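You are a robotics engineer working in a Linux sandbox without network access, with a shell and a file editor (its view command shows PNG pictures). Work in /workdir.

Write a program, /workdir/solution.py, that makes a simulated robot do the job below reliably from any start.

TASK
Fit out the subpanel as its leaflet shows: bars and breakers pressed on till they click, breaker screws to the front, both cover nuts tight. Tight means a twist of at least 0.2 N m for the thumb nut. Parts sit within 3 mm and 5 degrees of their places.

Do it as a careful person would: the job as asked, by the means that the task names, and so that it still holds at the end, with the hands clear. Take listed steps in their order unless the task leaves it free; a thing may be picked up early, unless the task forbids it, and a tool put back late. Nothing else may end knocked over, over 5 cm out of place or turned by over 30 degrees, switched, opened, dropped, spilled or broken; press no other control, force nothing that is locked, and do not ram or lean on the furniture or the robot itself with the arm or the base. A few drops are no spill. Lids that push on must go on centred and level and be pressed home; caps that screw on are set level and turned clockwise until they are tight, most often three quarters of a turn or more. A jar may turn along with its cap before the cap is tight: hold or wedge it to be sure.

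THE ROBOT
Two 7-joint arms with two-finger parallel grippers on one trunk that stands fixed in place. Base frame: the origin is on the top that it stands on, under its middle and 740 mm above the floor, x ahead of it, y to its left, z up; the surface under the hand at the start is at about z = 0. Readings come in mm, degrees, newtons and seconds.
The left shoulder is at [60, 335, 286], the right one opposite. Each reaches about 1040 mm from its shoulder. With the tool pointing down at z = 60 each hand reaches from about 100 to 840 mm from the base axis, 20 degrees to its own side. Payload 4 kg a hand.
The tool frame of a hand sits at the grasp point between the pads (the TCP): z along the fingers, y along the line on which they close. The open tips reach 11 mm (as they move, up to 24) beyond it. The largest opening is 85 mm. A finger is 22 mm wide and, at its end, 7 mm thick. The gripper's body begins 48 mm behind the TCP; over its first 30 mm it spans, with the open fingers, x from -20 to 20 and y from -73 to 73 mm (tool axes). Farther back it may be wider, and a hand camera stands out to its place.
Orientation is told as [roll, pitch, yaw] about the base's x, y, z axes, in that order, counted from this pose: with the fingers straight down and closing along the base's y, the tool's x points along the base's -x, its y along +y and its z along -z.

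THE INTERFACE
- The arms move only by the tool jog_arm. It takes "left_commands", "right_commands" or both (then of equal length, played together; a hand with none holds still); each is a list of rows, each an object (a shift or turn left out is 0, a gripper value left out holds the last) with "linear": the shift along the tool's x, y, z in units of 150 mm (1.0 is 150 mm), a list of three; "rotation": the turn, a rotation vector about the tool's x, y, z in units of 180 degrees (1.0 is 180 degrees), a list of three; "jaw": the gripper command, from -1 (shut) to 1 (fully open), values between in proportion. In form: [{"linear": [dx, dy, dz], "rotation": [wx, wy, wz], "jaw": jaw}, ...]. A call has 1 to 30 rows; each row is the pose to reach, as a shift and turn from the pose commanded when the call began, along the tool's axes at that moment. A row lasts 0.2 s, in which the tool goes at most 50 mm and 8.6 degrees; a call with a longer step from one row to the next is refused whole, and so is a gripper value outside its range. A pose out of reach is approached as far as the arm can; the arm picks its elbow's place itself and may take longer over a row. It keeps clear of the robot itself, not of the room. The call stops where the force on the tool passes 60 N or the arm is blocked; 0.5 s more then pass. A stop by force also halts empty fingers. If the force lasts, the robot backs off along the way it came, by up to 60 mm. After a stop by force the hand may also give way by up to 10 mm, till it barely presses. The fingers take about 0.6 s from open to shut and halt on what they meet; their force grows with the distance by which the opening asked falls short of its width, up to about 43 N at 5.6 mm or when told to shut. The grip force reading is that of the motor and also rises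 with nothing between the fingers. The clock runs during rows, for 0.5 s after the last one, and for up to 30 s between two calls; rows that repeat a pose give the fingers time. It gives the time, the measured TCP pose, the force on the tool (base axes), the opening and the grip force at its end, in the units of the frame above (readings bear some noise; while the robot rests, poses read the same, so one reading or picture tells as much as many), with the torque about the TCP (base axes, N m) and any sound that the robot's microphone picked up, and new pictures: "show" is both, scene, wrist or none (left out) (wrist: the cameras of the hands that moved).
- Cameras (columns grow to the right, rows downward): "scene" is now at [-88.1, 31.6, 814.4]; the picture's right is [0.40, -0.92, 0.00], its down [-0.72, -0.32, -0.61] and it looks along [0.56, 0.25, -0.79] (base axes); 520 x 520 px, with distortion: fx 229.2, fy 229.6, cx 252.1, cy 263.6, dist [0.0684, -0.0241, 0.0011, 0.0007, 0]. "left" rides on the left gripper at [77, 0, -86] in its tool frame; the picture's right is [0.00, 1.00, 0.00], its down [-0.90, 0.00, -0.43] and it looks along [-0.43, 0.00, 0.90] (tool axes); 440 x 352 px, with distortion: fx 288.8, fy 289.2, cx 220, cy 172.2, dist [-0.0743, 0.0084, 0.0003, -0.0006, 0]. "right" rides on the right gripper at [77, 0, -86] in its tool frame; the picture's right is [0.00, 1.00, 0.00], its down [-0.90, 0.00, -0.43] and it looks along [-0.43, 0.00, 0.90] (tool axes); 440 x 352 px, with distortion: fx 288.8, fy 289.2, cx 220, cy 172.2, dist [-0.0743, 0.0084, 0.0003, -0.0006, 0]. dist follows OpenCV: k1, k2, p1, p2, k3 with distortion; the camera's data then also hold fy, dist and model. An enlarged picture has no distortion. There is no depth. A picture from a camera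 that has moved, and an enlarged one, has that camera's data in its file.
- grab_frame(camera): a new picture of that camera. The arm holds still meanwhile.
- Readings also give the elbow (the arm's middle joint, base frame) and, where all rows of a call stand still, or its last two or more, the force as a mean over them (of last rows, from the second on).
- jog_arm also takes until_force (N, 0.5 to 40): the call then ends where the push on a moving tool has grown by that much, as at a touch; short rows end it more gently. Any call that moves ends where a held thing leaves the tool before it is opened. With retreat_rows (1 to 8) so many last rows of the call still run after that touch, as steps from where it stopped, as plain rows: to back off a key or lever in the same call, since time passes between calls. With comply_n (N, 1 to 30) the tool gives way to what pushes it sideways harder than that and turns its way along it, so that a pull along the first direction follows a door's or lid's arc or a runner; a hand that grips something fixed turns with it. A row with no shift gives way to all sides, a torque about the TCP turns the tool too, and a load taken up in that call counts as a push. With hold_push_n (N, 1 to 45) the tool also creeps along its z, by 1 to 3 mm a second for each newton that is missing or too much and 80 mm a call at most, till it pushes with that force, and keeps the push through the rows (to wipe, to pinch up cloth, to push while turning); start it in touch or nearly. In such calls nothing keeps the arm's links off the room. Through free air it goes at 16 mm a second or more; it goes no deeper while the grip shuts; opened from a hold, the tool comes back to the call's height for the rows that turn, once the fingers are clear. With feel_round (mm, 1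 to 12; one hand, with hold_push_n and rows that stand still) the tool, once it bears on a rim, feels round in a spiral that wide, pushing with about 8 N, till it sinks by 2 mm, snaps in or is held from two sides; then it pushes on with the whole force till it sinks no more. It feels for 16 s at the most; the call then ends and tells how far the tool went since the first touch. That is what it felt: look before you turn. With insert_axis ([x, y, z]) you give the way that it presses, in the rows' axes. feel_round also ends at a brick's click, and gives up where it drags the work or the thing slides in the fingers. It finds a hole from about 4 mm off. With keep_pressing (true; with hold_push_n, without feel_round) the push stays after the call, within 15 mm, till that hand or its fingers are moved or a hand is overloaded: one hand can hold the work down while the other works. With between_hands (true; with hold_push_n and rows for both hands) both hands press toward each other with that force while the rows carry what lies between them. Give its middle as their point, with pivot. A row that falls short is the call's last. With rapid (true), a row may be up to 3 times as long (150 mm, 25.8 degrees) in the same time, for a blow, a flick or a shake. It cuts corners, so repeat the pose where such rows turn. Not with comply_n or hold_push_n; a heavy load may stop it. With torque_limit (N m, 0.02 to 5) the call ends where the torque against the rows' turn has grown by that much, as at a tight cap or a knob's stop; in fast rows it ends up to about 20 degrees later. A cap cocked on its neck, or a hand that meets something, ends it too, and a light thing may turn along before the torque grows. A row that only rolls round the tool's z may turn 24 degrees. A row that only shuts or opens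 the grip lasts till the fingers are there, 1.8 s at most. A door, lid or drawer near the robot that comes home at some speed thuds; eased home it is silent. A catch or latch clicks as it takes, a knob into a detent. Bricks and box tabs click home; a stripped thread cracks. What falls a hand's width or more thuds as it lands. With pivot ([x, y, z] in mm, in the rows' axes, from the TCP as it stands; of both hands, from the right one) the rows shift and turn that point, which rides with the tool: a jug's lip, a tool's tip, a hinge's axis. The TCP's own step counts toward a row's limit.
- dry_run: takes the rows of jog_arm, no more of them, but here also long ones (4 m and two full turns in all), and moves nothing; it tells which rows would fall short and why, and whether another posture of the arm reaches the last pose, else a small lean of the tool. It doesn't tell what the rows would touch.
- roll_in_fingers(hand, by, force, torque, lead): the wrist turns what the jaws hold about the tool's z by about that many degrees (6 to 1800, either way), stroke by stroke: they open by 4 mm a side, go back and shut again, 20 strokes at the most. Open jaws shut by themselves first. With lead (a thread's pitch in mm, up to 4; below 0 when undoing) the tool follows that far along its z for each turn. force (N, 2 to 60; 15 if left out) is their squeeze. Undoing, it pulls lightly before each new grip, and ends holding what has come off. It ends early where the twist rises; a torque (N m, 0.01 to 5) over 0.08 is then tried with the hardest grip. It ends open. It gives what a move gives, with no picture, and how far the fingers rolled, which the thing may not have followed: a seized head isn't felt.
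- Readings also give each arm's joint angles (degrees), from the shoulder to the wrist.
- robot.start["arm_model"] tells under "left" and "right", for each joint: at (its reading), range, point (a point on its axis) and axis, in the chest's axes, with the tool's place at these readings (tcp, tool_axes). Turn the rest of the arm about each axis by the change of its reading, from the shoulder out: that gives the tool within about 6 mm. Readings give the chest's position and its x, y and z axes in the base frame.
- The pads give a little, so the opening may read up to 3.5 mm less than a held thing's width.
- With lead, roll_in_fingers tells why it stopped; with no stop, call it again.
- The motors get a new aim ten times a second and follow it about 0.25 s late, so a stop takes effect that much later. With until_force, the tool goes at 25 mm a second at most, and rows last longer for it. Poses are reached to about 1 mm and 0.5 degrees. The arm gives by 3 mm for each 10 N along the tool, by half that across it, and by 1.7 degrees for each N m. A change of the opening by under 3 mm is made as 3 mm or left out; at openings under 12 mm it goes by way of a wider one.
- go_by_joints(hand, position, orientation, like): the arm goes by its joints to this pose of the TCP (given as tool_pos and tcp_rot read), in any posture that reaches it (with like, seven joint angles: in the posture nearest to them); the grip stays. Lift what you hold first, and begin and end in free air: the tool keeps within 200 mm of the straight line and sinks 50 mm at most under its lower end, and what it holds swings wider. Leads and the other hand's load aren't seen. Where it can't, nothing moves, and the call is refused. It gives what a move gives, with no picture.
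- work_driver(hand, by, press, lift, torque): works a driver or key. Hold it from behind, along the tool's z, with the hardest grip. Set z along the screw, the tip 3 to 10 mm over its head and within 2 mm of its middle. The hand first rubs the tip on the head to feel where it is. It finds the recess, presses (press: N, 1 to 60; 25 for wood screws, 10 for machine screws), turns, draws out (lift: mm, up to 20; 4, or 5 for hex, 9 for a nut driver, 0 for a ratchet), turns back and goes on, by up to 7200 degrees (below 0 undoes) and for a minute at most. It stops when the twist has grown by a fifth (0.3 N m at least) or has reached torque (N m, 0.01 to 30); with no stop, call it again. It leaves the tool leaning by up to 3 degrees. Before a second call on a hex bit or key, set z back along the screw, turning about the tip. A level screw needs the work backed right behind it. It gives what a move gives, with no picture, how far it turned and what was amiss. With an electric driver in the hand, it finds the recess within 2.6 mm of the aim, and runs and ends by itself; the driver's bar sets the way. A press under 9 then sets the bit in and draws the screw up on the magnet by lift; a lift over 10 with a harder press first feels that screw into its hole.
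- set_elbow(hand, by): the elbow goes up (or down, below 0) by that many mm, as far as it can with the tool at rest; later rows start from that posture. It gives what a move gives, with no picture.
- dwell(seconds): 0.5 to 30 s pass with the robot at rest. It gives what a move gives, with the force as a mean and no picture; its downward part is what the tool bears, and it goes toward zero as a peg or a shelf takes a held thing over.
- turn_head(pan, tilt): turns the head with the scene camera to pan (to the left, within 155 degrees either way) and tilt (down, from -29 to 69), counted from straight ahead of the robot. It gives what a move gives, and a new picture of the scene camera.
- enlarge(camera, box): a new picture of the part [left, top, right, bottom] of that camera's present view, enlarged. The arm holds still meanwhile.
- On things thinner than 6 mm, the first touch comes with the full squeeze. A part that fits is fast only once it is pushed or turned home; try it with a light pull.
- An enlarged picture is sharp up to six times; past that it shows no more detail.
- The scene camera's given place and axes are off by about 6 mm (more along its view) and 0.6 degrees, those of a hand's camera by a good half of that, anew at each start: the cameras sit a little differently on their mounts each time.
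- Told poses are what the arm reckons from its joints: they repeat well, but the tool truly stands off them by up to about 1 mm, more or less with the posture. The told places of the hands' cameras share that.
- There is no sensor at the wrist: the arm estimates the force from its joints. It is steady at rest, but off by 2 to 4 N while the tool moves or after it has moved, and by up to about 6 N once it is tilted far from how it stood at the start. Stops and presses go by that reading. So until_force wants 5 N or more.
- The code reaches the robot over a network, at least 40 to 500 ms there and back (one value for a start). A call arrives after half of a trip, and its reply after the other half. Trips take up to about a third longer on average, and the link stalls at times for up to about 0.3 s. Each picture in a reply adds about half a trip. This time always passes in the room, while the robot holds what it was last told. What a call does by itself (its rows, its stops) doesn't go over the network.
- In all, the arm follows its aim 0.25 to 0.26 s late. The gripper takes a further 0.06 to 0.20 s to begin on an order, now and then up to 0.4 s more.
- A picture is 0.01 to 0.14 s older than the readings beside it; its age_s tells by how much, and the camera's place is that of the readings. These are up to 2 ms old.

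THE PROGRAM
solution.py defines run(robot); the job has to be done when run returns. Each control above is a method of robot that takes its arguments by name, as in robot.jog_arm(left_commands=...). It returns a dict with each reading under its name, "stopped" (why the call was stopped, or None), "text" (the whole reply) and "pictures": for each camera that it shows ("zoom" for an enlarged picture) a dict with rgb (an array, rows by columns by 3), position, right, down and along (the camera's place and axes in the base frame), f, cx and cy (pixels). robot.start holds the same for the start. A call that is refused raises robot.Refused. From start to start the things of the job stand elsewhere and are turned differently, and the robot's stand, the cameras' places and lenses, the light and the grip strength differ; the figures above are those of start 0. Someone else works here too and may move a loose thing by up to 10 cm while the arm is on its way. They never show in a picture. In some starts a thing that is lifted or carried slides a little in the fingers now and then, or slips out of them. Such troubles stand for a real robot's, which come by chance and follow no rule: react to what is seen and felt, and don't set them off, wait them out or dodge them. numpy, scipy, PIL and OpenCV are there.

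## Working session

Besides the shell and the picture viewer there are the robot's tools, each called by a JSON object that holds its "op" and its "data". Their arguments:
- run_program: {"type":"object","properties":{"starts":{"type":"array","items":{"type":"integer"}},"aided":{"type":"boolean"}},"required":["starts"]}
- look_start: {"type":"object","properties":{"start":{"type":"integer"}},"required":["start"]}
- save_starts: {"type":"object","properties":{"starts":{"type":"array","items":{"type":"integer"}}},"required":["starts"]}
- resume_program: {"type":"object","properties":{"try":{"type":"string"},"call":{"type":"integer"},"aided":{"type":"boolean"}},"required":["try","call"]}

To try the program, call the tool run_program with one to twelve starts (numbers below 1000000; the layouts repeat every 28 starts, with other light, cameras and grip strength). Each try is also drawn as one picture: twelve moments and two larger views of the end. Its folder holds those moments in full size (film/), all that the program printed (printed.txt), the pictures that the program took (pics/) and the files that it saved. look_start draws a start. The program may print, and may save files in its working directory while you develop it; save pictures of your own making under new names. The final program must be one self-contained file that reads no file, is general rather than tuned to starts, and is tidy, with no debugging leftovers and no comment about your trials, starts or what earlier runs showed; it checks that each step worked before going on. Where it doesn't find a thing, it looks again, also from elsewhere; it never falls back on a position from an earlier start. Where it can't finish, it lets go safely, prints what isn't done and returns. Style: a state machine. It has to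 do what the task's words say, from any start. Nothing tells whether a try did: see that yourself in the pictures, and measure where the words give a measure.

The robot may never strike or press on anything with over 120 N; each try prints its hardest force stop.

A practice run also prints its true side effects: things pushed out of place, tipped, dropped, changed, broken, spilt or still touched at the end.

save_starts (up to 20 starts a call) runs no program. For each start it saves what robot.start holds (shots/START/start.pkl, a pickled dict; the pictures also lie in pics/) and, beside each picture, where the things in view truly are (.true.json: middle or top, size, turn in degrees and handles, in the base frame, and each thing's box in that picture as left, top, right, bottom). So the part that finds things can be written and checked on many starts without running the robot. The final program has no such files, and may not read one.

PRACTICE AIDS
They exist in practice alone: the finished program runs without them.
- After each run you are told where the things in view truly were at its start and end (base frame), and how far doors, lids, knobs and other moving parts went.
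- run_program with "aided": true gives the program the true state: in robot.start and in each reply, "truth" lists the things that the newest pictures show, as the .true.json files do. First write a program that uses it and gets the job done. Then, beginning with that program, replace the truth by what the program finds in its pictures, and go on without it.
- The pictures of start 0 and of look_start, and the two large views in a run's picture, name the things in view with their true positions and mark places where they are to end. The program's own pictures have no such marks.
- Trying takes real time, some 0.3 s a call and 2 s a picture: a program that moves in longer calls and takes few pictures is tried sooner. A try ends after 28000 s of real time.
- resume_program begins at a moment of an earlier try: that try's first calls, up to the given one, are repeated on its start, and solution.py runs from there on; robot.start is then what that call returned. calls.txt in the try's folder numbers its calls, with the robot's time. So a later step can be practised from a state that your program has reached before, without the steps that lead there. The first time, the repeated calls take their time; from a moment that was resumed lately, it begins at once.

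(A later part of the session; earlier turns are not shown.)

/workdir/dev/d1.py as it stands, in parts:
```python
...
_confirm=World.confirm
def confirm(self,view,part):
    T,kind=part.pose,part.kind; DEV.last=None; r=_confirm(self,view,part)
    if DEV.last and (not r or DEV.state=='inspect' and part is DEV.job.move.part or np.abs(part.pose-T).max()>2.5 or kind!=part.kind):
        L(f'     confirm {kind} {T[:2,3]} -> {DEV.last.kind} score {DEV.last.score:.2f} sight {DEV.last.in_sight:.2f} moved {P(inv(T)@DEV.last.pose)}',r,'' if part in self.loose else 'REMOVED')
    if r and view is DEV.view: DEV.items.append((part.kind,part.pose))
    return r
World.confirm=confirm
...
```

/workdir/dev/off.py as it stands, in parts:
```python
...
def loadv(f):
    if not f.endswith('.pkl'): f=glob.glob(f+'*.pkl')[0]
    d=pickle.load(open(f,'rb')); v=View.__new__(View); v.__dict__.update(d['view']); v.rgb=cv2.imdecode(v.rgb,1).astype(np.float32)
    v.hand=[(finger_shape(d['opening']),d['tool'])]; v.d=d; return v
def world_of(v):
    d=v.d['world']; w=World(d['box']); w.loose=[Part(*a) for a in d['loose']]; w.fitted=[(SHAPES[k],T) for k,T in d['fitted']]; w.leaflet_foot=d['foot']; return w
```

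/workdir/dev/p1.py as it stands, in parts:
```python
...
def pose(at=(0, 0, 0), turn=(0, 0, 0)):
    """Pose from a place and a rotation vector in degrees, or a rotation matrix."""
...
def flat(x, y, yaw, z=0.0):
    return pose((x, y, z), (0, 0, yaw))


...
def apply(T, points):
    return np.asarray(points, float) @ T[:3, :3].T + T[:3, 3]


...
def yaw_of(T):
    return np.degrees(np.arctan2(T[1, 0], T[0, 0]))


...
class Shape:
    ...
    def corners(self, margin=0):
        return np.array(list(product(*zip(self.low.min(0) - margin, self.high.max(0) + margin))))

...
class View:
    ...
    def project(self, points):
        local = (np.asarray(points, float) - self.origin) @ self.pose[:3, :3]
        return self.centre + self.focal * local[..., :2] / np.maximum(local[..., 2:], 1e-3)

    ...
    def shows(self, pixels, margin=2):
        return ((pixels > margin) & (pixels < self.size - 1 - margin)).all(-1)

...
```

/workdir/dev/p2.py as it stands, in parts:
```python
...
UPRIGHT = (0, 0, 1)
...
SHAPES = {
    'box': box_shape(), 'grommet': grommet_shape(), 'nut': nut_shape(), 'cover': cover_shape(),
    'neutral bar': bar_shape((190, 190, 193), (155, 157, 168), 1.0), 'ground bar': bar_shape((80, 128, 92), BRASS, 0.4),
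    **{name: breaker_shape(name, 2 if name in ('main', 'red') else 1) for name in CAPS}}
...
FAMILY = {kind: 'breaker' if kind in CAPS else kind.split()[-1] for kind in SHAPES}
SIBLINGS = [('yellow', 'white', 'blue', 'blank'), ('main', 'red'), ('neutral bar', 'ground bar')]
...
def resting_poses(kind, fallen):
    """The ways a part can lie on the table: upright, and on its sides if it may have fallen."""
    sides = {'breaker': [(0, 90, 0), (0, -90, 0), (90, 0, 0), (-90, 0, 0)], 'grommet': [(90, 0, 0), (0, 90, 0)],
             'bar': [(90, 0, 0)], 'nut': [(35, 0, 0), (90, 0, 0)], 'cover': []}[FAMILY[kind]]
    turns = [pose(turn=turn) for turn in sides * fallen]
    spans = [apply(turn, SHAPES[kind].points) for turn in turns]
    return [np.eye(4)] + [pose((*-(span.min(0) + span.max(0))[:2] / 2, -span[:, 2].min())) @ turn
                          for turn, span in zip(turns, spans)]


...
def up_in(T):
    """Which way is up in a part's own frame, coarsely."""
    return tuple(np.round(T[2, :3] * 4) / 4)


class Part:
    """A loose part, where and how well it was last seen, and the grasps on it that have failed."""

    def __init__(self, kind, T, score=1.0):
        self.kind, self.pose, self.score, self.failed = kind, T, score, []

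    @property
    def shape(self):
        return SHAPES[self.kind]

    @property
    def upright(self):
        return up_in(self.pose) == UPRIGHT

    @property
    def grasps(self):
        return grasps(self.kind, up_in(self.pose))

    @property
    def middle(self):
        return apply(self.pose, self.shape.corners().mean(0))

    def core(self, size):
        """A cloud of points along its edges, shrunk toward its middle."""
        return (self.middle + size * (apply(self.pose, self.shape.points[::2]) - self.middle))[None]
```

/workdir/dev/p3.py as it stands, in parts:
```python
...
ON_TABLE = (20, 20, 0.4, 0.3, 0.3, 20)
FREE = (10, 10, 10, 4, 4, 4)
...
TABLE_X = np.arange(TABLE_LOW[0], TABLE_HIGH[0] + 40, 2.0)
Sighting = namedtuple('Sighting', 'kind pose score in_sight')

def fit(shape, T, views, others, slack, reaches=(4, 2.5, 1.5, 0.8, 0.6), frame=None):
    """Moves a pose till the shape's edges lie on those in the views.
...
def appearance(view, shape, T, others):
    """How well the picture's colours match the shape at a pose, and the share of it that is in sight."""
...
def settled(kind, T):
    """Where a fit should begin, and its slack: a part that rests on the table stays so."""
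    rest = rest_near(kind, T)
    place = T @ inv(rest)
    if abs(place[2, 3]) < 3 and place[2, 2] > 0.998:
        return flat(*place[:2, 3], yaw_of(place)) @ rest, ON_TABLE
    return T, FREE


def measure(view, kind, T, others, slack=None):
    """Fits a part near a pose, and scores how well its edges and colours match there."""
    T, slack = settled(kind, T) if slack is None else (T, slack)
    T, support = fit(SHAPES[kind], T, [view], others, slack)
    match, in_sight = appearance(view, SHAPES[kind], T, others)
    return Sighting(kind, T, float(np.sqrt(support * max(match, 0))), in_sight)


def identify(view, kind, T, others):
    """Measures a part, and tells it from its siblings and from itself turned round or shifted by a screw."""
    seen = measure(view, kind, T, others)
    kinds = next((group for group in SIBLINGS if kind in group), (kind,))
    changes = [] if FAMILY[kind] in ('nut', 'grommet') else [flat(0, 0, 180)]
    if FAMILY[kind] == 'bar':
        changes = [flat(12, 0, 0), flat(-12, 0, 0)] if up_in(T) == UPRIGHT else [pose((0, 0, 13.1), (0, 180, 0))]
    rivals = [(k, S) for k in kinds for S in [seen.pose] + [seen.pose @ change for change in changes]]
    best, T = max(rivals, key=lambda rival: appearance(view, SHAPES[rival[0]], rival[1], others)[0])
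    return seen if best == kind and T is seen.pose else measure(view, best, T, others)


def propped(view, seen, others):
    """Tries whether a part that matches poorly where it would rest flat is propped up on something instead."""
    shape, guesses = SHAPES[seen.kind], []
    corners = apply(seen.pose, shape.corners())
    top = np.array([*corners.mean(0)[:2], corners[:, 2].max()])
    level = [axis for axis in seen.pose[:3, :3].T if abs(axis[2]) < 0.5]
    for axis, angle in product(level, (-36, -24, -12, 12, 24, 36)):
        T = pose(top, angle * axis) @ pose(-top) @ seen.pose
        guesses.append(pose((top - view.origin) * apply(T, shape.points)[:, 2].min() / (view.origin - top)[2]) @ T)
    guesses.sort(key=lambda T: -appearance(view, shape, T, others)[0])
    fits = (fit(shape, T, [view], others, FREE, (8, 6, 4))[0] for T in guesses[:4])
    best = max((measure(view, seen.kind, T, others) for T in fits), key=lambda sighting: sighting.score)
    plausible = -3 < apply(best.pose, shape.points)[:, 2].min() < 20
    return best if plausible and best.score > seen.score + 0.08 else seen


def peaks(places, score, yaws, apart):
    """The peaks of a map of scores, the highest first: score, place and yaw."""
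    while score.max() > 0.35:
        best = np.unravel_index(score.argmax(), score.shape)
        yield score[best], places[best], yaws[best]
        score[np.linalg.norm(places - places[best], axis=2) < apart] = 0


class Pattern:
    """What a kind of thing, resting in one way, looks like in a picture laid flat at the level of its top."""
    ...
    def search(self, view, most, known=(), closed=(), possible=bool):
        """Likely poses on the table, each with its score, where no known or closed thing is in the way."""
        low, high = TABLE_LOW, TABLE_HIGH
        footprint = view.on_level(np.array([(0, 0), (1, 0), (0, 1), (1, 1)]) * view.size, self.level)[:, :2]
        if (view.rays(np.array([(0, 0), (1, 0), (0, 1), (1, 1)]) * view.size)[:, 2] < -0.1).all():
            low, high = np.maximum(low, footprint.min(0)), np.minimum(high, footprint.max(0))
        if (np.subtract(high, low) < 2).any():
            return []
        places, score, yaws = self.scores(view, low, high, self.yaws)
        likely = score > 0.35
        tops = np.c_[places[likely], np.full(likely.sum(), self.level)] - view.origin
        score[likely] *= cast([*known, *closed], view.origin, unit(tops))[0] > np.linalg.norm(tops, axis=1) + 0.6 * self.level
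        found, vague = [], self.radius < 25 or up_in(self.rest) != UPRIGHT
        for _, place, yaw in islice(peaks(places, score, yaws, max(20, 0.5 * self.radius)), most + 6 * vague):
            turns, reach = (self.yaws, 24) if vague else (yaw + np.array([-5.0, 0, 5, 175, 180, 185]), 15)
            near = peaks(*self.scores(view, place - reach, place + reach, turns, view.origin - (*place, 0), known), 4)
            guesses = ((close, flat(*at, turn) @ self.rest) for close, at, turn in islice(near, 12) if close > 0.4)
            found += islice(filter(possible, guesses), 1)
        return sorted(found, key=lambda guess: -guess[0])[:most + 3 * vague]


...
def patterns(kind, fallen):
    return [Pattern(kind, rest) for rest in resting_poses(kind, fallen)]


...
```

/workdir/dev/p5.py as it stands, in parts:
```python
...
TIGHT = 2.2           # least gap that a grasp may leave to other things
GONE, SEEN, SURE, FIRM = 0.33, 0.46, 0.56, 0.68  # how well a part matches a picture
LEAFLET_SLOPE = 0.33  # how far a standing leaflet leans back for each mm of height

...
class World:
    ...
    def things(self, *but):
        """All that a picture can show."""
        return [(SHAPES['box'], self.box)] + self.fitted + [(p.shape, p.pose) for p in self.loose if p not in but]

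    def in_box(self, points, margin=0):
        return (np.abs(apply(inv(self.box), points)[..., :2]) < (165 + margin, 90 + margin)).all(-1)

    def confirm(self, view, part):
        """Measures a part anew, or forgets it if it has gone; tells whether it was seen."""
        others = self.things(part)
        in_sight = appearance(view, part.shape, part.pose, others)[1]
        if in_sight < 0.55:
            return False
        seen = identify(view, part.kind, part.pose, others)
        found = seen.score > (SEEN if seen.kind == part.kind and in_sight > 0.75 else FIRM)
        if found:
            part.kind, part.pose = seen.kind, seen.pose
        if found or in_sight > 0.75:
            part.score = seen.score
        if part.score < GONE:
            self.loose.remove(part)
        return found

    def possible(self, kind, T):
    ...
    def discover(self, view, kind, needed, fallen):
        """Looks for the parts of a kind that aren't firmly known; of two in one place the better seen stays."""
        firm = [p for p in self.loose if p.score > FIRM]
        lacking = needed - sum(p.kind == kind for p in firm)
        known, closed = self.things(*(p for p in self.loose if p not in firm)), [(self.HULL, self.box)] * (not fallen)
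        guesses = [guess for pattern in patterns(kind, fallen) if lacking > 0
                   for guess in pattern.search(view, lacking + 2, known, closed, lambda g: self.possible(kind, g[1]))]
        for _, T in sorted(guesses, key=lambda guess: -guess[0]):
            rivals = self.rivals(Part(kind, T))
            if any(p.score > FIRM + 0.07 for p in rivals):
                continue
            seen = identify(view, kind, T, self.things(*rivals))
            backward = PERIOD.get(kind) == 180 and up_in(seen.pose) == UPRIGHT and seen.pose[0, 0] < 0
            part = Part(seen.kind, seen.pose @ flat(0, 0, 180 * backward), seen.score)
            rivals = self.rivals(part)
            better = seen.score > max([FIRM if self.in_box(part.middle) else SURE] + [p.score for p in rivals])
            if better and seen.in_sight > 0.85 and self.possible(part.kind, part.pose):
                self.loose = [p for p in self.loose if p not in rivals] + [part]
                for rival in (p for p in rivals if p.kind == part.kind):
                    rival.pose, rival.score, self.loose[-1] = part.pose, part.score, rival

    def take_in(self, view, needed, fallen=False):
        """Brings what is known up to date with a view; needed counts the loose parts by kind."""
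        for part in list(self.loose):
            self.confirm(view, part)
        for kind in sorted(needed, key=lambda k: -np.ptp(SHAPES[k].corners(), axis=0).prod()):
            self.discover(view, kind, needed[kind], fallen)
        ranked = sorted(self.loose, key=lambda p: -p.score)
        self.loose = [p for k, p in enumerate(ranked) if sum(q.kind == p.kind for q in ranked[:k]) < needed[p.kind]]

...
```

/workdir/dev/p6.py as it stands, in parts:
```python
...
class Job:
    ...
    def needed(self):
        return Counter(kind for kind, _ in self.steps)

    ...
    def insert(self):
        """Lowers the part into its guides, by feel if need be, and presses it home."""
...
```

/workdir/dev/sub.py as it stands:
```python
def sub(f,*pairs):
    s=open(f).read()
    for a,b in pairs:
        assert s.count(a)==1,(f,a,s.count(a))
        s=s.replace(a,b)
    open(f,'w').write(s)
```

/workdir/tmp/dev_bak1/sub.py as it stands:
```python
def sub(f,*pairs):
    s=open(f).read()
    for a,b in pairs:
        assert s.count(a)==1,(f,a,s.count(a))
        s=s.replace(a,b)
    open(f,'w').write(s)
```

```bash
cd /workdir/dev; python - <<'E'
from sub import sub
sub('p3.py',("[:, 2].min() < 20","[:, 2].min() < 6"),
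("    return [Pattern(kind, rest) for rest in resting_poses(kind, fallen)]",
 '''    """One pattern serves for two opposite sides."""
    return [Pattern(kind, rest) for rest in resting_poses(kind, fallen) if min(up_in(rest)) >= 0]'''),
("self.radius < 25 or up_in(self.rest) != UPRIGHT","self.radius < 25"))
sub('p2.py',("'grommet': [(90, 0, 0), (0, 90, 0)]","'grommet': [(90, 0, 0), (0, -90, 0)]"))
sub('p5.py',('''    def confirm(self, view, part):
        """Measures a part anew, or forgets it if it has gone; tells whether it was seen."""
        others = self.things(part)
        in_sight = appearance(view, part.shape, part.pose, others)[1]
        if in_sight < 0.55:
            return False
        seen = identify(view, part.kind, part.pose, others)
''','''    def confirm(self, view, part, fallen):
        """Measures a part anew, or forgets it if it has gone; tells whether the view showed its place."""
        others = self.things(part)
        in_sight = appearance(view, part.shape, part.pose, others)[1]
        if in_sight < 0.55:
            return False
        seen = identify(view, part.kind, part.pose, others, fallen)
'''),
('''            self.loose.remove(part)
        return found
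''','''            self.loose.remove(part)
        return True
'''),
('''            if any(p.score > FIRM + 0.07 for p in rivals):
                continue
            seen = identify(view, kind, T, self.things(*rivals))
''','''            if any(p.claim > FIRM + 0.07 for p in rivals):
                continue
            seen = identify(view, kind, T, self.things(*rivals), fallen)
'''),
('''            better = seen.score > max([FIRM if self.in_box(part.middle) else SURE] + [p.score for p in rivals])
            if better and''','''            better = seen.score > (FIRM if self.in_box(part.middle) else SURE) and all(part.claim > p.claim for p in rivals)
            if better and'''),
('''        for part in list(self.loose):
            self.confirm(view, part)
        for kind in sorted(needed, key=lambda k: -np.ptp(SHAPES[k].corners(), axis=0).prod()):
            self.discover(view, kind, needed[kind], fallen)
''','''        shown = [part for part in list(self.loose) if self.confirm(view, part, fallen)]
        for kind in sorted(needed, key=lambda k: -np.ptp(SHAPES[k].corners(), axis=0).prod()):
            undoubted = sum(p.kind == kind and (p.score > FIRM or p not in shown) for p in self.loose)
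            self.discover(view, kind, needed[kind], fallen and undoubted < needed[kind])
'''))
sub('p2.py',('''    @property
    def upright(self):''','''    @property
    def claim(self):
        """Its standing against another part seen in the same place; any yellow patch looks much like a nut."""
        return self.score * (0.7 if self.kind == 'nut' else 1)

    @property
    def upright(self):'''))
s=open('p3.py').read()
a=s.index('def identify('); b=s.index('def propped('); c=s.index('def peaks(')
ident,prop=s[a:b],s[b:c]
ident=ident.replace('def identify(view, kind, T, others):','def identify(view, kind, T, others, fallen):').replace('''    return seen if best == kind and T is seen.pose else measure(view, best, T, others)
''','''    if best != kind or T is not seen.pose:
        seen = measure(view, best, T, others)
    return propped(view, seen, others) if fallen and 0.25 < seen.score < 0.7 and FAMILY[kind] in ('breaker', 'bar') else seen
''')
open('p3.py','w').write(s[:a]+prop+ident+s[c:])
sub('d1.py',("def confirm(self,view,part):","def confirm(self,view,part,fallen):"),("r=_confirm(self,view,part)","r=_confirm(self,view,part,fallen); shown=r; r=part.pose is not T"),
("""    if r and view is DEV.view: DEV.items.append((part.kind,part.pose))
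    return r""","""    if r and view is DEV.view: DEV.items.append((part.kind,part.pose))
    return shown"""))
E
cat > t24.py <<'E'
# rediscovery of fallen parts from scratch in logged views:  t24.py run first last kind x y
import sys; sys.path.insert(0,'/workdir/dev')
exec(open('/workdir/dev/off.py').read())
cases=[('026_start2','yellow',range(132,136),(516,445)),('026_start6','white',range(53,91),(951,368)),('026_start6','yellow',range(53,60),(1005,385)),('026_start6','red',range(52,56),(880,380)),
('026_start2','blue',range(162,200),(1049,156)),('026_start2','blue',range(162,200),(980,117)),('026_start6','white',range(128,146),(1047,197)),
('026_start0','neutral bar',range(61,67),(458,328)),('026_start2','neutral bar',range(44,46),(490,360)),('026_start2','neutral bar',range(46,49),(492,388)),('026_start7','neutral bar',range(45,47),(480,361)),('026_start7','neutral bar',range(55,57),(659,396))]
for r,kind,ns,at in cases[int(sys.argv[1])::2]:
    for n in ns:
        v=loadv(f'/workdir/runs/{r}/v{n:03d}')
        if not v.shows(v.project((*at,10)),40): continue
        w=world_of(v); w.loose=[p for p in w.loose if np.linalg.norm(p.middle[:2]-at)>30]; old=list(w.loose)
        t=time.time(); w.discover(v,kind,sum(p.kind==kind for p in w.loose)+1,True)
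        print(r,n,kind,at,f'{time.time()-t:.1f}s',[(p.kind,round(p.score,2),p.middle.round().tolist(),p.pose[:3,2].round(1).tolist()) for p in w.loose if p not in old],flush=True)
E
python t24.py 0 > /tmp/a0 & python t24.py 1 > /tmp/a1; wait; cat /tmp/a0 /tmp/a1
```

```text
026_start2 132 yellow (516, 445) 4.0s [('yellow', 0.88, [516.0, 445.0, 18.0], [-0.2, 1.0, -0.0])]
026_start2 133 yellow (516, 445) 1.8s [('yellow', 0.82, [516.0, 445.0, 19.0], [-0.2, 1.0, -0.0])]
026_start2 134 yellow (516, 445) 3.6s [('yellow', 0.75, [516.0, 445.0, 19.0], [-0.2, 1.0, -0.1])]
026_start2 135 yellow (516, 445) 5.0s []
026_start6 53 yellow (1005, 385) 9.0s [('yellow', 0.65, [1010.0, 388.0, 9.0], [1.0, 0.1, 0.0])]
026_start6 54 yellow (1005, 385) 5.1s [('yellow', 0.68, [1011.0, 388.0, 9.0], [1.0, 0.1, 0.0])]
026_start6 58 yellow (1005, 385) 8.1s [('yellow', 0.66, [1010.0, 388.0, 9.0], [1.0, 0.1, 0.0])]
026_start2 162 blue (1049, 156) 4.5s [('blue', 0.76, [981.0, 116.0, 9.0], [1.0, 0.2, -0.0])]
026_start2 163 blue (1049, 156) 1.8s [('blue', 0.93, [1050.0, 154.0, 9.0], [0.9, 0.5, 0.0])]
026_start2 199 blue (1049, 156) 2.1s [('blue', 0.92, [1050.0, 154.0, 9.0], [0.9, 0.5, -0.0])]
026_start6 128 white (1047, 197) 3.2s [('white', 0.88, [1046.0, 196.0, 9.0], [1.0, 0.2, 0.0])]
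026_start6 145 white (1047, 197) 3.1s [('white', 0.89, [1046.0, 195.0, 9.0], [1.0, 0.2, 0.0])]
026_start2 44 neutral bar (490, 360) 1.0s [('neutral bar', 0.81, [490.0, 359.0, 8.0], [-0.1, -1.0, -0.0])]
026_start2 45 neutral bar (490, 360) 1.4s [('neutral bar', 0.84, [489.0, 359.0, 8.0], [-0.1, -1.0, 0.0])]
026_start7 45 neutral bar (480, 361) 3.7s [('neutral bar', 0.73, [479.0, 362.0, 8.0], [0.0, 1.0, -0.0])]
026_start7 46 neutral bar (480, 361) 3.8s [('neutral bar', 0.61, [479.0, 361.0, 8.0], [0.0, 1.0, -0.0])]
026_start6 53 white (951, 368) 4.0s []
026_start6 54 white (951, 368) 5.5s [('white', 0.72, [951.0, 368.0, 22.0], [0.9, 0.0, 0.3])]
026_start6 58 white (951, 368) 5.4s [('white', 0.77, [950.0, 370.0, 20.0], [1.0, 0.0, 0.3])]
026_start6 73 white (951, 368) 4.1s [('white', 0.76, [951.0, 369.0, 19.0], [1.0, 0.0, 0.3])]
026_start6 86 white (951, 368) 11.4s []
026_start6 90 white (951, 368) 4.8s [('white', 0.76, [951.0, 368.0, 22.0], [0.9, 0.0, 0.3])]
026_start6 52 red (880, 380) 6.4s [('red', 0.74, [887.0, 377.0, 29.0], [0.9, -0.1, 0.3])]
026_start6 53 red (880, 380) 2.0s [('red', 0.85, [886.0, 378.0, 29.0], [0.9, -0.1, 0.3])]
026_start6 54 red (880, 380) 6.5s []
026_start6 55 red (880, 380) 2.1s [('red', 0.76, [882.0, 378.0, 32.0], [1.0, -0.2, 0.2])]
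026_start2 162 blue (980, 117) 3.3s [('blue', 0.76, [981.0, 116.0, 9.0], [1.0, 0.2, -0.0])]
026_start2 163 blue (980, 117) 1.8s [('blue', 0.89, [981.0, 116.0, 9.0], [1.0, 0.2, -0.0])]
026_start2 164 blue (980, 117) 1.4s [('blue', 0.93, [981.0, 116.0, 9.0], [1.0, 0.2, 0.0])]
026_start2 199 blue (980, 117) 2.0s [('blue', 0.92, [1050.0, 154.0, 9.0], [0.9, 0.5, -0.0]), ('blue', 0.82, [981.0, 116.0, 9.0], [1.0, 0.2, -0.0])]
026_start0 61 neutral bar (458, 328) 1.8s [('neutral bar', 0.79, [459.0, 327.0, 8.0], [0.0, -1.0, 0.0])]
026_start0 62 neutral bar (458, 328) 2.8s [('neutral bar', 0.87, [459.0, 327.0, 8.0], [0.0, -1.0, 0.1])]
026_start0 63 neutral bar (458, 328) 3.6s [('neutral bar', 0.84, [463.0, 327.0, 17.0], [0.0, -1.0, 0.0])]
026_start0 64 neutral bar (458, 328) 1.4s [('neutral bar', 0.79, [459.0, 326.0, 8.0], [0.0, -1.0, -0.0])]
026_start0 65 neutral bar (458, 328) 2.3s [('neutral bar', 0.84, [464.0, 326.0, 18.0], [0.1, -1.0, 0.0])]
026_start0 66 neutral bar (458, 328) 1.3s [('neutral bar', 0.78, [459.0, 325.0, 8.0], [0.1, -1.0, -0.0])]
026_start2 46 neutral bar (492, 388) 3.2s [('neutral bar', 0.83, [491.0, 387.0, 12.0], [-0.0, -1.0, -0.0])]
026_start2 47 neutral bar (492, 388) 3.1s [('neutral bar', 0.8, [493.0, 387.0, 17.0], [-0.0, -1.0, -0.1])]
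026_start2 48 neutral bar (492, 388) 1.6s [('neutral bar', 0.75, [491.0, 387.0, 8.0], [-0.0, -1.0, -0.0])]
026_start7 55 neutral bar (659, 396) 4.6s [('neutral bar', 0.71, [659.0, 396.0, 8.0], [-0.0, 1.0, -0.0])]
026_start7 56 neutral bar (659, 396) 6.8s [('neutral bar', 0.67, [660.0, 396.0, 8.0], [-0.0, 1.0, -0.0])]
```

```bash
cd /workdir/dev; cat > /tmp/b.py <<'E'
import sys; sys.path.insert(0,'/workdir/dev')
exec(open('/workdir/dev/off.py').read())
_p=propped
def propped(view,seen,others):
    r=_p(view,seen,others); print('   propped',round(seen.score,2),Part(seen.kind,seen.pose).middle,seen.pose[:3,2],'->',round(r.score,2),Part(seen.kind,r.pose).middle,r.pose[2,:3])
    for dx in (-6,-3,3,6):
        s=measure(view,seen.kind,seen.pose@flat(dx,0,0),others); print('       ',dx,round(s.score,2),Part(seen.kind,s.pose).middle)
    return r
kind='neutral bar'
for r,n,at in [('026_start0',63,(458,328)),('026_start0',65,(458,328)),('026_start2',46,(492,388)),('026_start2',47,(492,388))]:
    v=loadv(f'/workdir/runs/{r}/v{n:03d}'); print(r,n)
    w=world_of(v); w.loose=[p for p in w.loose if np.linalg.norm(p.middle[:2]-at)>30]; old=list(w.loose)
    w.discover(v,kind,1,True)
E
python /tmp/b.py
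```

```text
026_start0 63
   propped 0.47 [457.31 329.37  11.31] [ 0. -0.  1.] -> 0.47 [457.31 329.37  11.31] [ 0. -0.  1.]
        -6 0.44 [460.98 329.11  11.33]
        -3 0.47 [457.31 329.37  11.31]
        3 0.49 [453.41 328.9   11.33]
        6 0.47 [453.41 328.88  11.33]
   propped 0.5 [453.41 328.9   11.34] [ 0. -0.  1.] -> 0.5 [453.41 328.9   11.34] [0. 0. 1.]
        -6 0.45 [443.21 328.56  11.33]
        -3 0.49 [453.41 328.9   11.33]
        3 0.47 [457.31 329.37  11.31]
        6 0.47 [457.31 329.37  11.31]
   propped 0.62 [464.44 325.51   7.79] [ 0.03 -1.   -0.  ] -> 0.84 [463.14 326.83  17.46] [0.08 1.   0.04]
        -6 0.71 [457.65 325.31   7.67]
        -3 0.63 [461.7  325.42   7.8 ]
        3 0.64 [461.68 325.42   7.81]
        6 0.62 [461.88 325.43   7.79]
026_start0 65
   propped 0.54 [458.24 328.99  11.35] [0. 0. 1.] -> 0.54 [458.24 328.99  11.35] [-0. -0.  1.]
        -6 0.49 [454.62 328.89  11.18]
        -3 0.53 [454.66 328.62  11.21]
        3 0.54 [458.24 328.99  11.35]
        6 0.47 [461.69 329.21  11.24]
   propped 0.69 [459.1  324.67   7.7 ] [ 0.07 -1.   -0.  ] -> 0.84 [464.02 326.02  17.7 ] [0.09 1.   0.03]
        -6 0.66 [454.98 324.33   7.78]
        -3 0.69 [459.1  324.67   7.7 ]
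        3 0.69 [459.1  324.67   7.7 ]
        6 0.59 [462.62 324.81   7.75]
026_start2 46
   propped 0.49 [490.23 393.22  11.37] [0. 0. 1.] -> 0.49 [490.23 393.22  11.37] [-0. -0.  1.]
        -6 0.49 [490.23 393.22  11.37]
        -3 0.49 [490.23 393.22  11.37]
        3 0.49 [490.23 393.22  11.37]
        6 0.49 [490.28 393.23  11.28]
   propped 0.57 [513.11 385.88   7.64] [-0.04 -1.   -0.  ] -> 0.57 [513.11 385.88   7.64] [-0.  1. -0.]
        -6 0.54 [517.69 385.67   7.65]
        -3 0.53 [518.46 385.64   7.65]
        3 0.53 [520.11 385.6    7.65]
        6 0.53 [520.97 385.59   7.64]
   propped 0.57 [475.74 387.19   7.64] [-0.04 -1.   -0.  ] -> 0.83 [490.85 386.67  12.48] [ 0.13  0.99 -0.03]
        -6 0.55 [470.99 387.37   7.64]
        -3 0.57 [475.76 387.18   7.64]
        3 0.59 [480.31 387.01   7.65]
        6 0.59 [480.34 387.01   7.66]
026_start2 47
   propped 0.44 [491.35 391.96  11.43] [0. 0. 1.] -> 0.44 [491.35 391.96  11.43] [-0. -0.  1.]
        -6 0.39 [488.71 392.06  11.26]
        -3 0.44 [491.36 391.96  11.42]
        3 0.44 [491.37 391.96  11.42]
        6 0.34 [500.49 391.64  11.24]
   propped 0.44 [491.36 391.96  11.42] [0. 0. 1.] -> 0.44 [491.36 391.96  11.42] [-0. -0.  1.]
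        -6 0.39 [488.71 392.06  11.26]
        -3 0.44 [491.36 391.96  11.43]
        3 0.44 [491.37 391.96  11.42]
        6 0.34 [500.49 391.64  11.24]
   propped 0.6 [482.71 386.6    7.63] [-0.04 -1.   -0.  ] -> 0.8 [492.51 386.88  17.05] [-0.07  1.   -0.06]
        -6 0.6 [482.72 386.6    7.63]
        -3 0.61 [483.36 386.58   7.63]
        3 0.65 [488.54 386.39   7.63]
        6 0.72 [491.63 386.27   7.53]
```

```bash
cd /workdir/dev; python - <<'E'
from sub import sub
s=open('p3.py').read()
a=s.index('def propped('); b=s.index('def identify(')
s=s[:a]+'''def propped(view, seen, others):
    """Tries whether a part that matches poorly where it would rest flat is propped up on something instead."""
    shape, corners = SHAPES[seen.kind], apply(seen.pose, SHAPES[seen.kind].corners())
    top = np.array([*corners.mean(0)[:2], corners[:, 2].max()])

    def grounded(T):
        return pose((top - view.origin) * apply(T, shape.points)[:, 2].min() / (view.origin - top)[2]) @ T

    guesses = [grounded(pose(top, angle * axis) @ pose(-top) @ seen.pose)
               for axis in seen.pose[:3, :3].T if abs(axis[2]) < 0.5 for angle in (-36, -24, -12, 12, 24, 36)]
    guesses.sort(key=lambda T: -appearance(view, shape, T, others)[0])
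    fits = (grounded(fit(shape, T, [view], others, FREE, (8, 6, 4, 2.5))[0]) for T in guesses[:4])
    best = max((measure(view, seen.kind, T, others) for T in fits), key=lambda sighting: sighting.score)
    return best if abs(apply(best.pose, shape.points)[:, 2].min()) < 4 and best.score > seen.score + 0.08 else seen


'''+s[b:]
open('p3.py','w').write(s)
sub('p3.py',("""    if abs(place[2, 3]) < 3 and place[2, 2] > 0.998:
        return flat(*place[:2, 3], yaw_of(place)) @ rest, ON_TABLE
""","""    if apply(T, SHAPES[kind].points)[:, 2].min() < 3 and place[2, 2] > 0.99:
        return flat(*place[:2, 3], yaw_of(place)) @ rest, ON_TABLE
"""),
("""        changes = [flat(12, 0, 0), flat(-12, 0, 0)] if up_in(T) == UPRIGHT else [pose((0, 0, 13.1), (0, 180, 0))]
""","""        changes = [flat(12, 0, 0), flat(-12, 0, 0)] + [pose((0, 0, 13.1), (0, 180, 0))] * (up_in(T) != UPRIGHT)
"""))
E
sed -i 's/cases\[int(sys.argv\[1\])::2\]/(cases if len(sys.argv)<3 else cases[7:]+cases[:2])[int(sys.argv[1])::2]/' t24.py; python t24.py 0 b > /tmp/a0 & python t24.py 1 b > /tmp/a1; wait; cat /tmp/a0 /tmp/a1
```

```text
026_start0 61 neutral bar (458, 328) 2.4s [('neutral bar', 0.79, [459.0, 327.0, 8.0], [0.0, -1.0, 0.0])]
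026_start0 62 neutral bar (458, 328) 3.0s [('neutral bar', 0.77, [459.0, 327.0, 8.0], [0.0, -1.0, -0.0])]
026_start0 63 neutral bar (458, 328) 3.6s [('neutral bar', 0.77, [458.0, 327.0, 16.0], [0.0, -1.0, 0.1])]
026_start0 64 neutral bar (458, 328) 1.7s [('neutral bar', 0.79, [459.0, 326.0, 8.0], [0.0, -1.0, -0.0])]
026_start0 65 neutral bar (458, 328) 5.0s [('neutral bar', 0.69, [459.0, 325.0, 8.0], [0.1, -1.0, -0.0])]
026_start0 66 neutral bar (458, 328) 1.4s [('neutral bar', 0.78, [459.0, 325.0, 8.0], [0.1, -1.0, -0.0])]
026_start2 46 neutral bar (492, 388) 5.0s [('neutral bar', 0.73, [492.0, 387.0, 8.0], [-0.0, -1.0, -0.0])]
026_start2 47 neutral bar (492, 388) 3.9s [('neutral bar', 0.72, [492.0, 386.0, 8.0], [-0.0, -1.0, -0.0])]
026_start2 48 neutral bar (492, 388) 1.8s [('neutral bar', 0.75, [491.0, 387.0, 8.0], [-0.0, -1.0, -0.0])]
026_start7 55 neutral bar (659, 396) 3.6s [('neutral bar', 0.71, [659.0, 396.0, 8.0], [-0.0, 1.0, -0.0])]
026_start7 56 neutral bar (659, 396) 1.6s [('neutral bar', 0.8, [659.0, 393.0, 6.0], [-0.0, 0.9, -0.4])]
026_start6 53 white (951, 368) 3.8s [('white', 0.63, [950.0, 368.0, 21.0], [0.9, 0.0, 0.3])]
026_start6 54 white (951, 368) 5.2s [('white', 0.72, [951.0, 368.0, 22.0], [0.9, 0.0, 0.3])]
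026_start6 58 white (951, 368) 3.9s [('white', 0.77, [950.0, 370.0, 20.0], [1.0, 0.0, 0.3])]
026_start6 73 white (951, 368) 4.6s [('white', 0.76, [951.0, 369.0, 19.0], [1.0, 0.0, 0.3])]
026_start6 86 white (951, 368) 6.2s []
026_start6 90 white (951, 368) 5.5s []
026_start2 44 neutral bar (490, 360) 1.6s [('neutral bar', 0.81, [490.0, 359.0, 8.0], [-0.1, -1.0, -0.0])]
026_start2 45 neutral bar (490, 360) 1.3s [('neutral bar', 0.84, [489.0, 359.0, 8.0], [-0.1, -1.0, 0.0])]
026_start7 45 neutral bar (480, 361) 3.7s [('neutral bar', 0.73, [479.0, 362.0, 8.0], [0.0, 1.0, -0.0])]
026_start7 46 neutral bar (480, 361) 1.7s [('neutral bar', 0.84, [479.0, 359.0, 6.0], [0.0, 0.9, -0.3])]
026_start2 132 yellow (516, 445) 2.9s [('yellow', 0.88, [516.0, 445.0, 18.0], [-0.2, 1.0, -0.0])]
026_start2 133 yellow (516, 445) 2.0s [('yellow', 0.82, [516.0, 445.0, 19.0], [-0.2, 1.0, -0.0])]
026_start2 134 yellow (516, 445) 7.0s [('yellow', 0.74, [516.0, 444.0, 20.0], [-0.2, 1.0, -0.1])]
026_start2 135 yellow (516, 445) 4.8s []
```

```bash
cd /workdir/dev; python - <<'E'
from sub import sub
sub('p2.py',("'bar': [(90, 0, 0)],","'bar': [(90, 0, 0), (109, 0, 0)],"))
s=open('p3.py').read()
a=s.index('def identify('); b=s.index('def peaks(')
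s=s[:a]+'''def toppled_bar(view, seen, others):
    """Tells where the ends of a bar on its side are, which way its foot faces and whether it rests on its screws."""
    def best(poses):
        return max((measure(view, seen.kind, T, others) for T in poses), key=lambda sighting: sighting.score)

    T = best(seen.pose @ flat(along, 0, 0) for along in (-14, -7, 0, 7, 14)).pose
    base = flat(*apply(T, (0, 0, 6.5))[:2], yaw_of(T))
    return best(base @ flat(0, 0, turn) @ flat(0, -apply(rest, (0, 0, 6.5))[1], 0) @ rest
                for rest in resting_poses(seen.kind, True)[1:] for turn in (0, 180))


def identify(view, kind, T, others, fallen):
    """Measures a part, and tells it from its siblings and from itself turned end for end or shifted by a screw."""
    seen, family = measure(view, kind, T, others), FAMILY[kind]
    kinds = next((group for group in SIBLINGS if kind in group), (kind,))
    changes = [(0, 0, 0)] + {'bar': [(12, 0, 0), (-12, 0, 0)], 'nut': [], 'grommet': []}.get(family, [(0, 0, 180)])
    _, best, change = max((appearance(view, SHAPES[k], seen.pose @ flat(*change), others)[0], k, change)
                          for k in kinds for change in changes)
    if best != kind or any(change):
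        seen = measure(view, best, seen.pose @ flat(*change), others)
    if family == 'bar' and up_in(T) != UPRIGHT:
        seen = toppled_bar(view, seen, others)
    return propped(view, seen, others) if fallen and family in ('breaker', 'bar') and 0.25 < seen.score < FIRM else seen


'''+s[b:]
s=s.replace("Sighting = namedtuple(","GONE, SEEN, SURE, FIRM = 0.33, 0.46, 0.56, 0.68  # how well a part matches a picture\nSighting = namedtuple(")
open('p3.py','w').write(s)
sub('p5.py',("GONE, SEEN, SURE, FIRM = 0.33, 0.46, 0.56, 0.68  # how well a part matches a picture\n",""))
E
python t24.py 0 b > /tmp/a0 & python t24.py 1 b > /tmp/a1; wait; cat /tmp/a0 /tmp/a1
```

```text
026_start0 61 neutral bar (458, 328) 3.0s [('neutral bar', 0.79, [459.0, 327.0, 8.0], [0.0, -1.0, 0.0])]
026_start0 62 neutral bar (458, 328) 4.3s [('neutral bar', 0.77, [459.0, 327.0, 8.0], [0.0, -1.0, -0.0])]
026_start0 63 neutral bar (458, 328) 7.1s [('neutral bar', 0.71, [458.0, 325.0, 8.0], [0.0, -1.0, -0.0])]
026_start0 64 neutral bar (458, 328) 1.4s [('neutral bar', 0.79, [459.0, 326.0, 8.0], [0.0, -1.0, -0.0])]
026_start0 65 neutral bar (458, 328) 3.8s [('neutral bar', 0.69, [459.0, 325.0, 8.0], [0.1, -1.0, -0.0])]
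026_start0 66 neutral bar (458, 328) 1.3s [('neutral bar', 0.78, [459.0, 325.0, 8.0], [0.1, -1.0, -0.0])]
026_start2 46 neutral bar (492, 388) 4.4s [('neutral bar', 0.73, [492.0, 387.0, 8.0], [-0.0, -1.0, -0.0])]
026_start2 47 neutral bar (492, 388) 3.9s [('neutral bar', 0.72, [492.0, 386.0, 8.0], [-0.0, -1.0, -0.0])]
026_start2 48 neutral bar (492, 388) 1.7s [('neutral bar', 0.75, [491.0, 387.0, 8.0], [-0.0, -1.0, -0.0])]
026_start7 55 neutral bar (659, 396) 3.9s [('neutral bar', 0.71, [659.0, 396.0, 8.0], [-0.0, 1.0, -0.0])]
026_start7 56 neutral bar (659, 396) 3.7s [('neutral bar', 0.73, [659.0, 394.0, 8.0], [-0.0, 0.9, -0.3])]
026_start6 53 white (951, 368) 3.1s [('white', 0.63, [950.0, 368.0, 21.0], [0.9, 0.0, 0.3])]
026_start6 54 white (951, 368) 4.2s [('white', 0.72, [951.0, 368.0, 22.0], [0.9, 0.0, 0.3])]
026_start6 58 white (951, 368) 2.9s [('white', 0.77, [950.0, 370.0, 20.0], [1.0, 0.0, 0.3])]
026_start6 73 white (951, 368) 3.1s [('white', 0.76, [951.0, 369.0, 19.0], [1.0, 0.0, 0.3])]
026_start6 86 white (951, 368) 4.8s []
026_start6 90 white (951, 368) 4.3s []
026_start2 44 neutral bar (490, 360) 2.6s [('neutral bar', 0.81, [490.0, 359.0, 8.0], [-0.1, -1.0, -0.0])]
026_start2 45 neutral bar (490, 360) 2.3s [('neutral bar', 0.84, [490.0, 359.0, 8.0], [-0.1, -1.0, 0.0])]
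026_start7 45 neutral bar (480, 361) 7.3s [('neutral bar', 0.73, [479.0, 362.0, 8.0], [0.0, 1.0, -0.0])]
026_start7 46 neutral bar (480, 361) 1.7s [('neutral bar', 0.79, [480.0, 359.0, 8.0], [0.0, 0.9, -0.3])]
026_start2 132 yellow (516, 445) 2.3s [('yellow', 0.88, [516.0, 445.0, 18.0], [-0.2, 1.0, -0.0])]
026_start2 133 yellow (516, 445) 1.6s [('yellow', 0.82, [516.0, 445.0, 19.0], [-0.2, 1.0, -0.0])]
026_start2 134 yellow (516, 445) 5.7s [('yellow', 0.74, [516.0, 444.0, 20.0], [-0.2, 1.0, -0.1])]
026_start2 135 yellow (516, 445) 3.0s []
```

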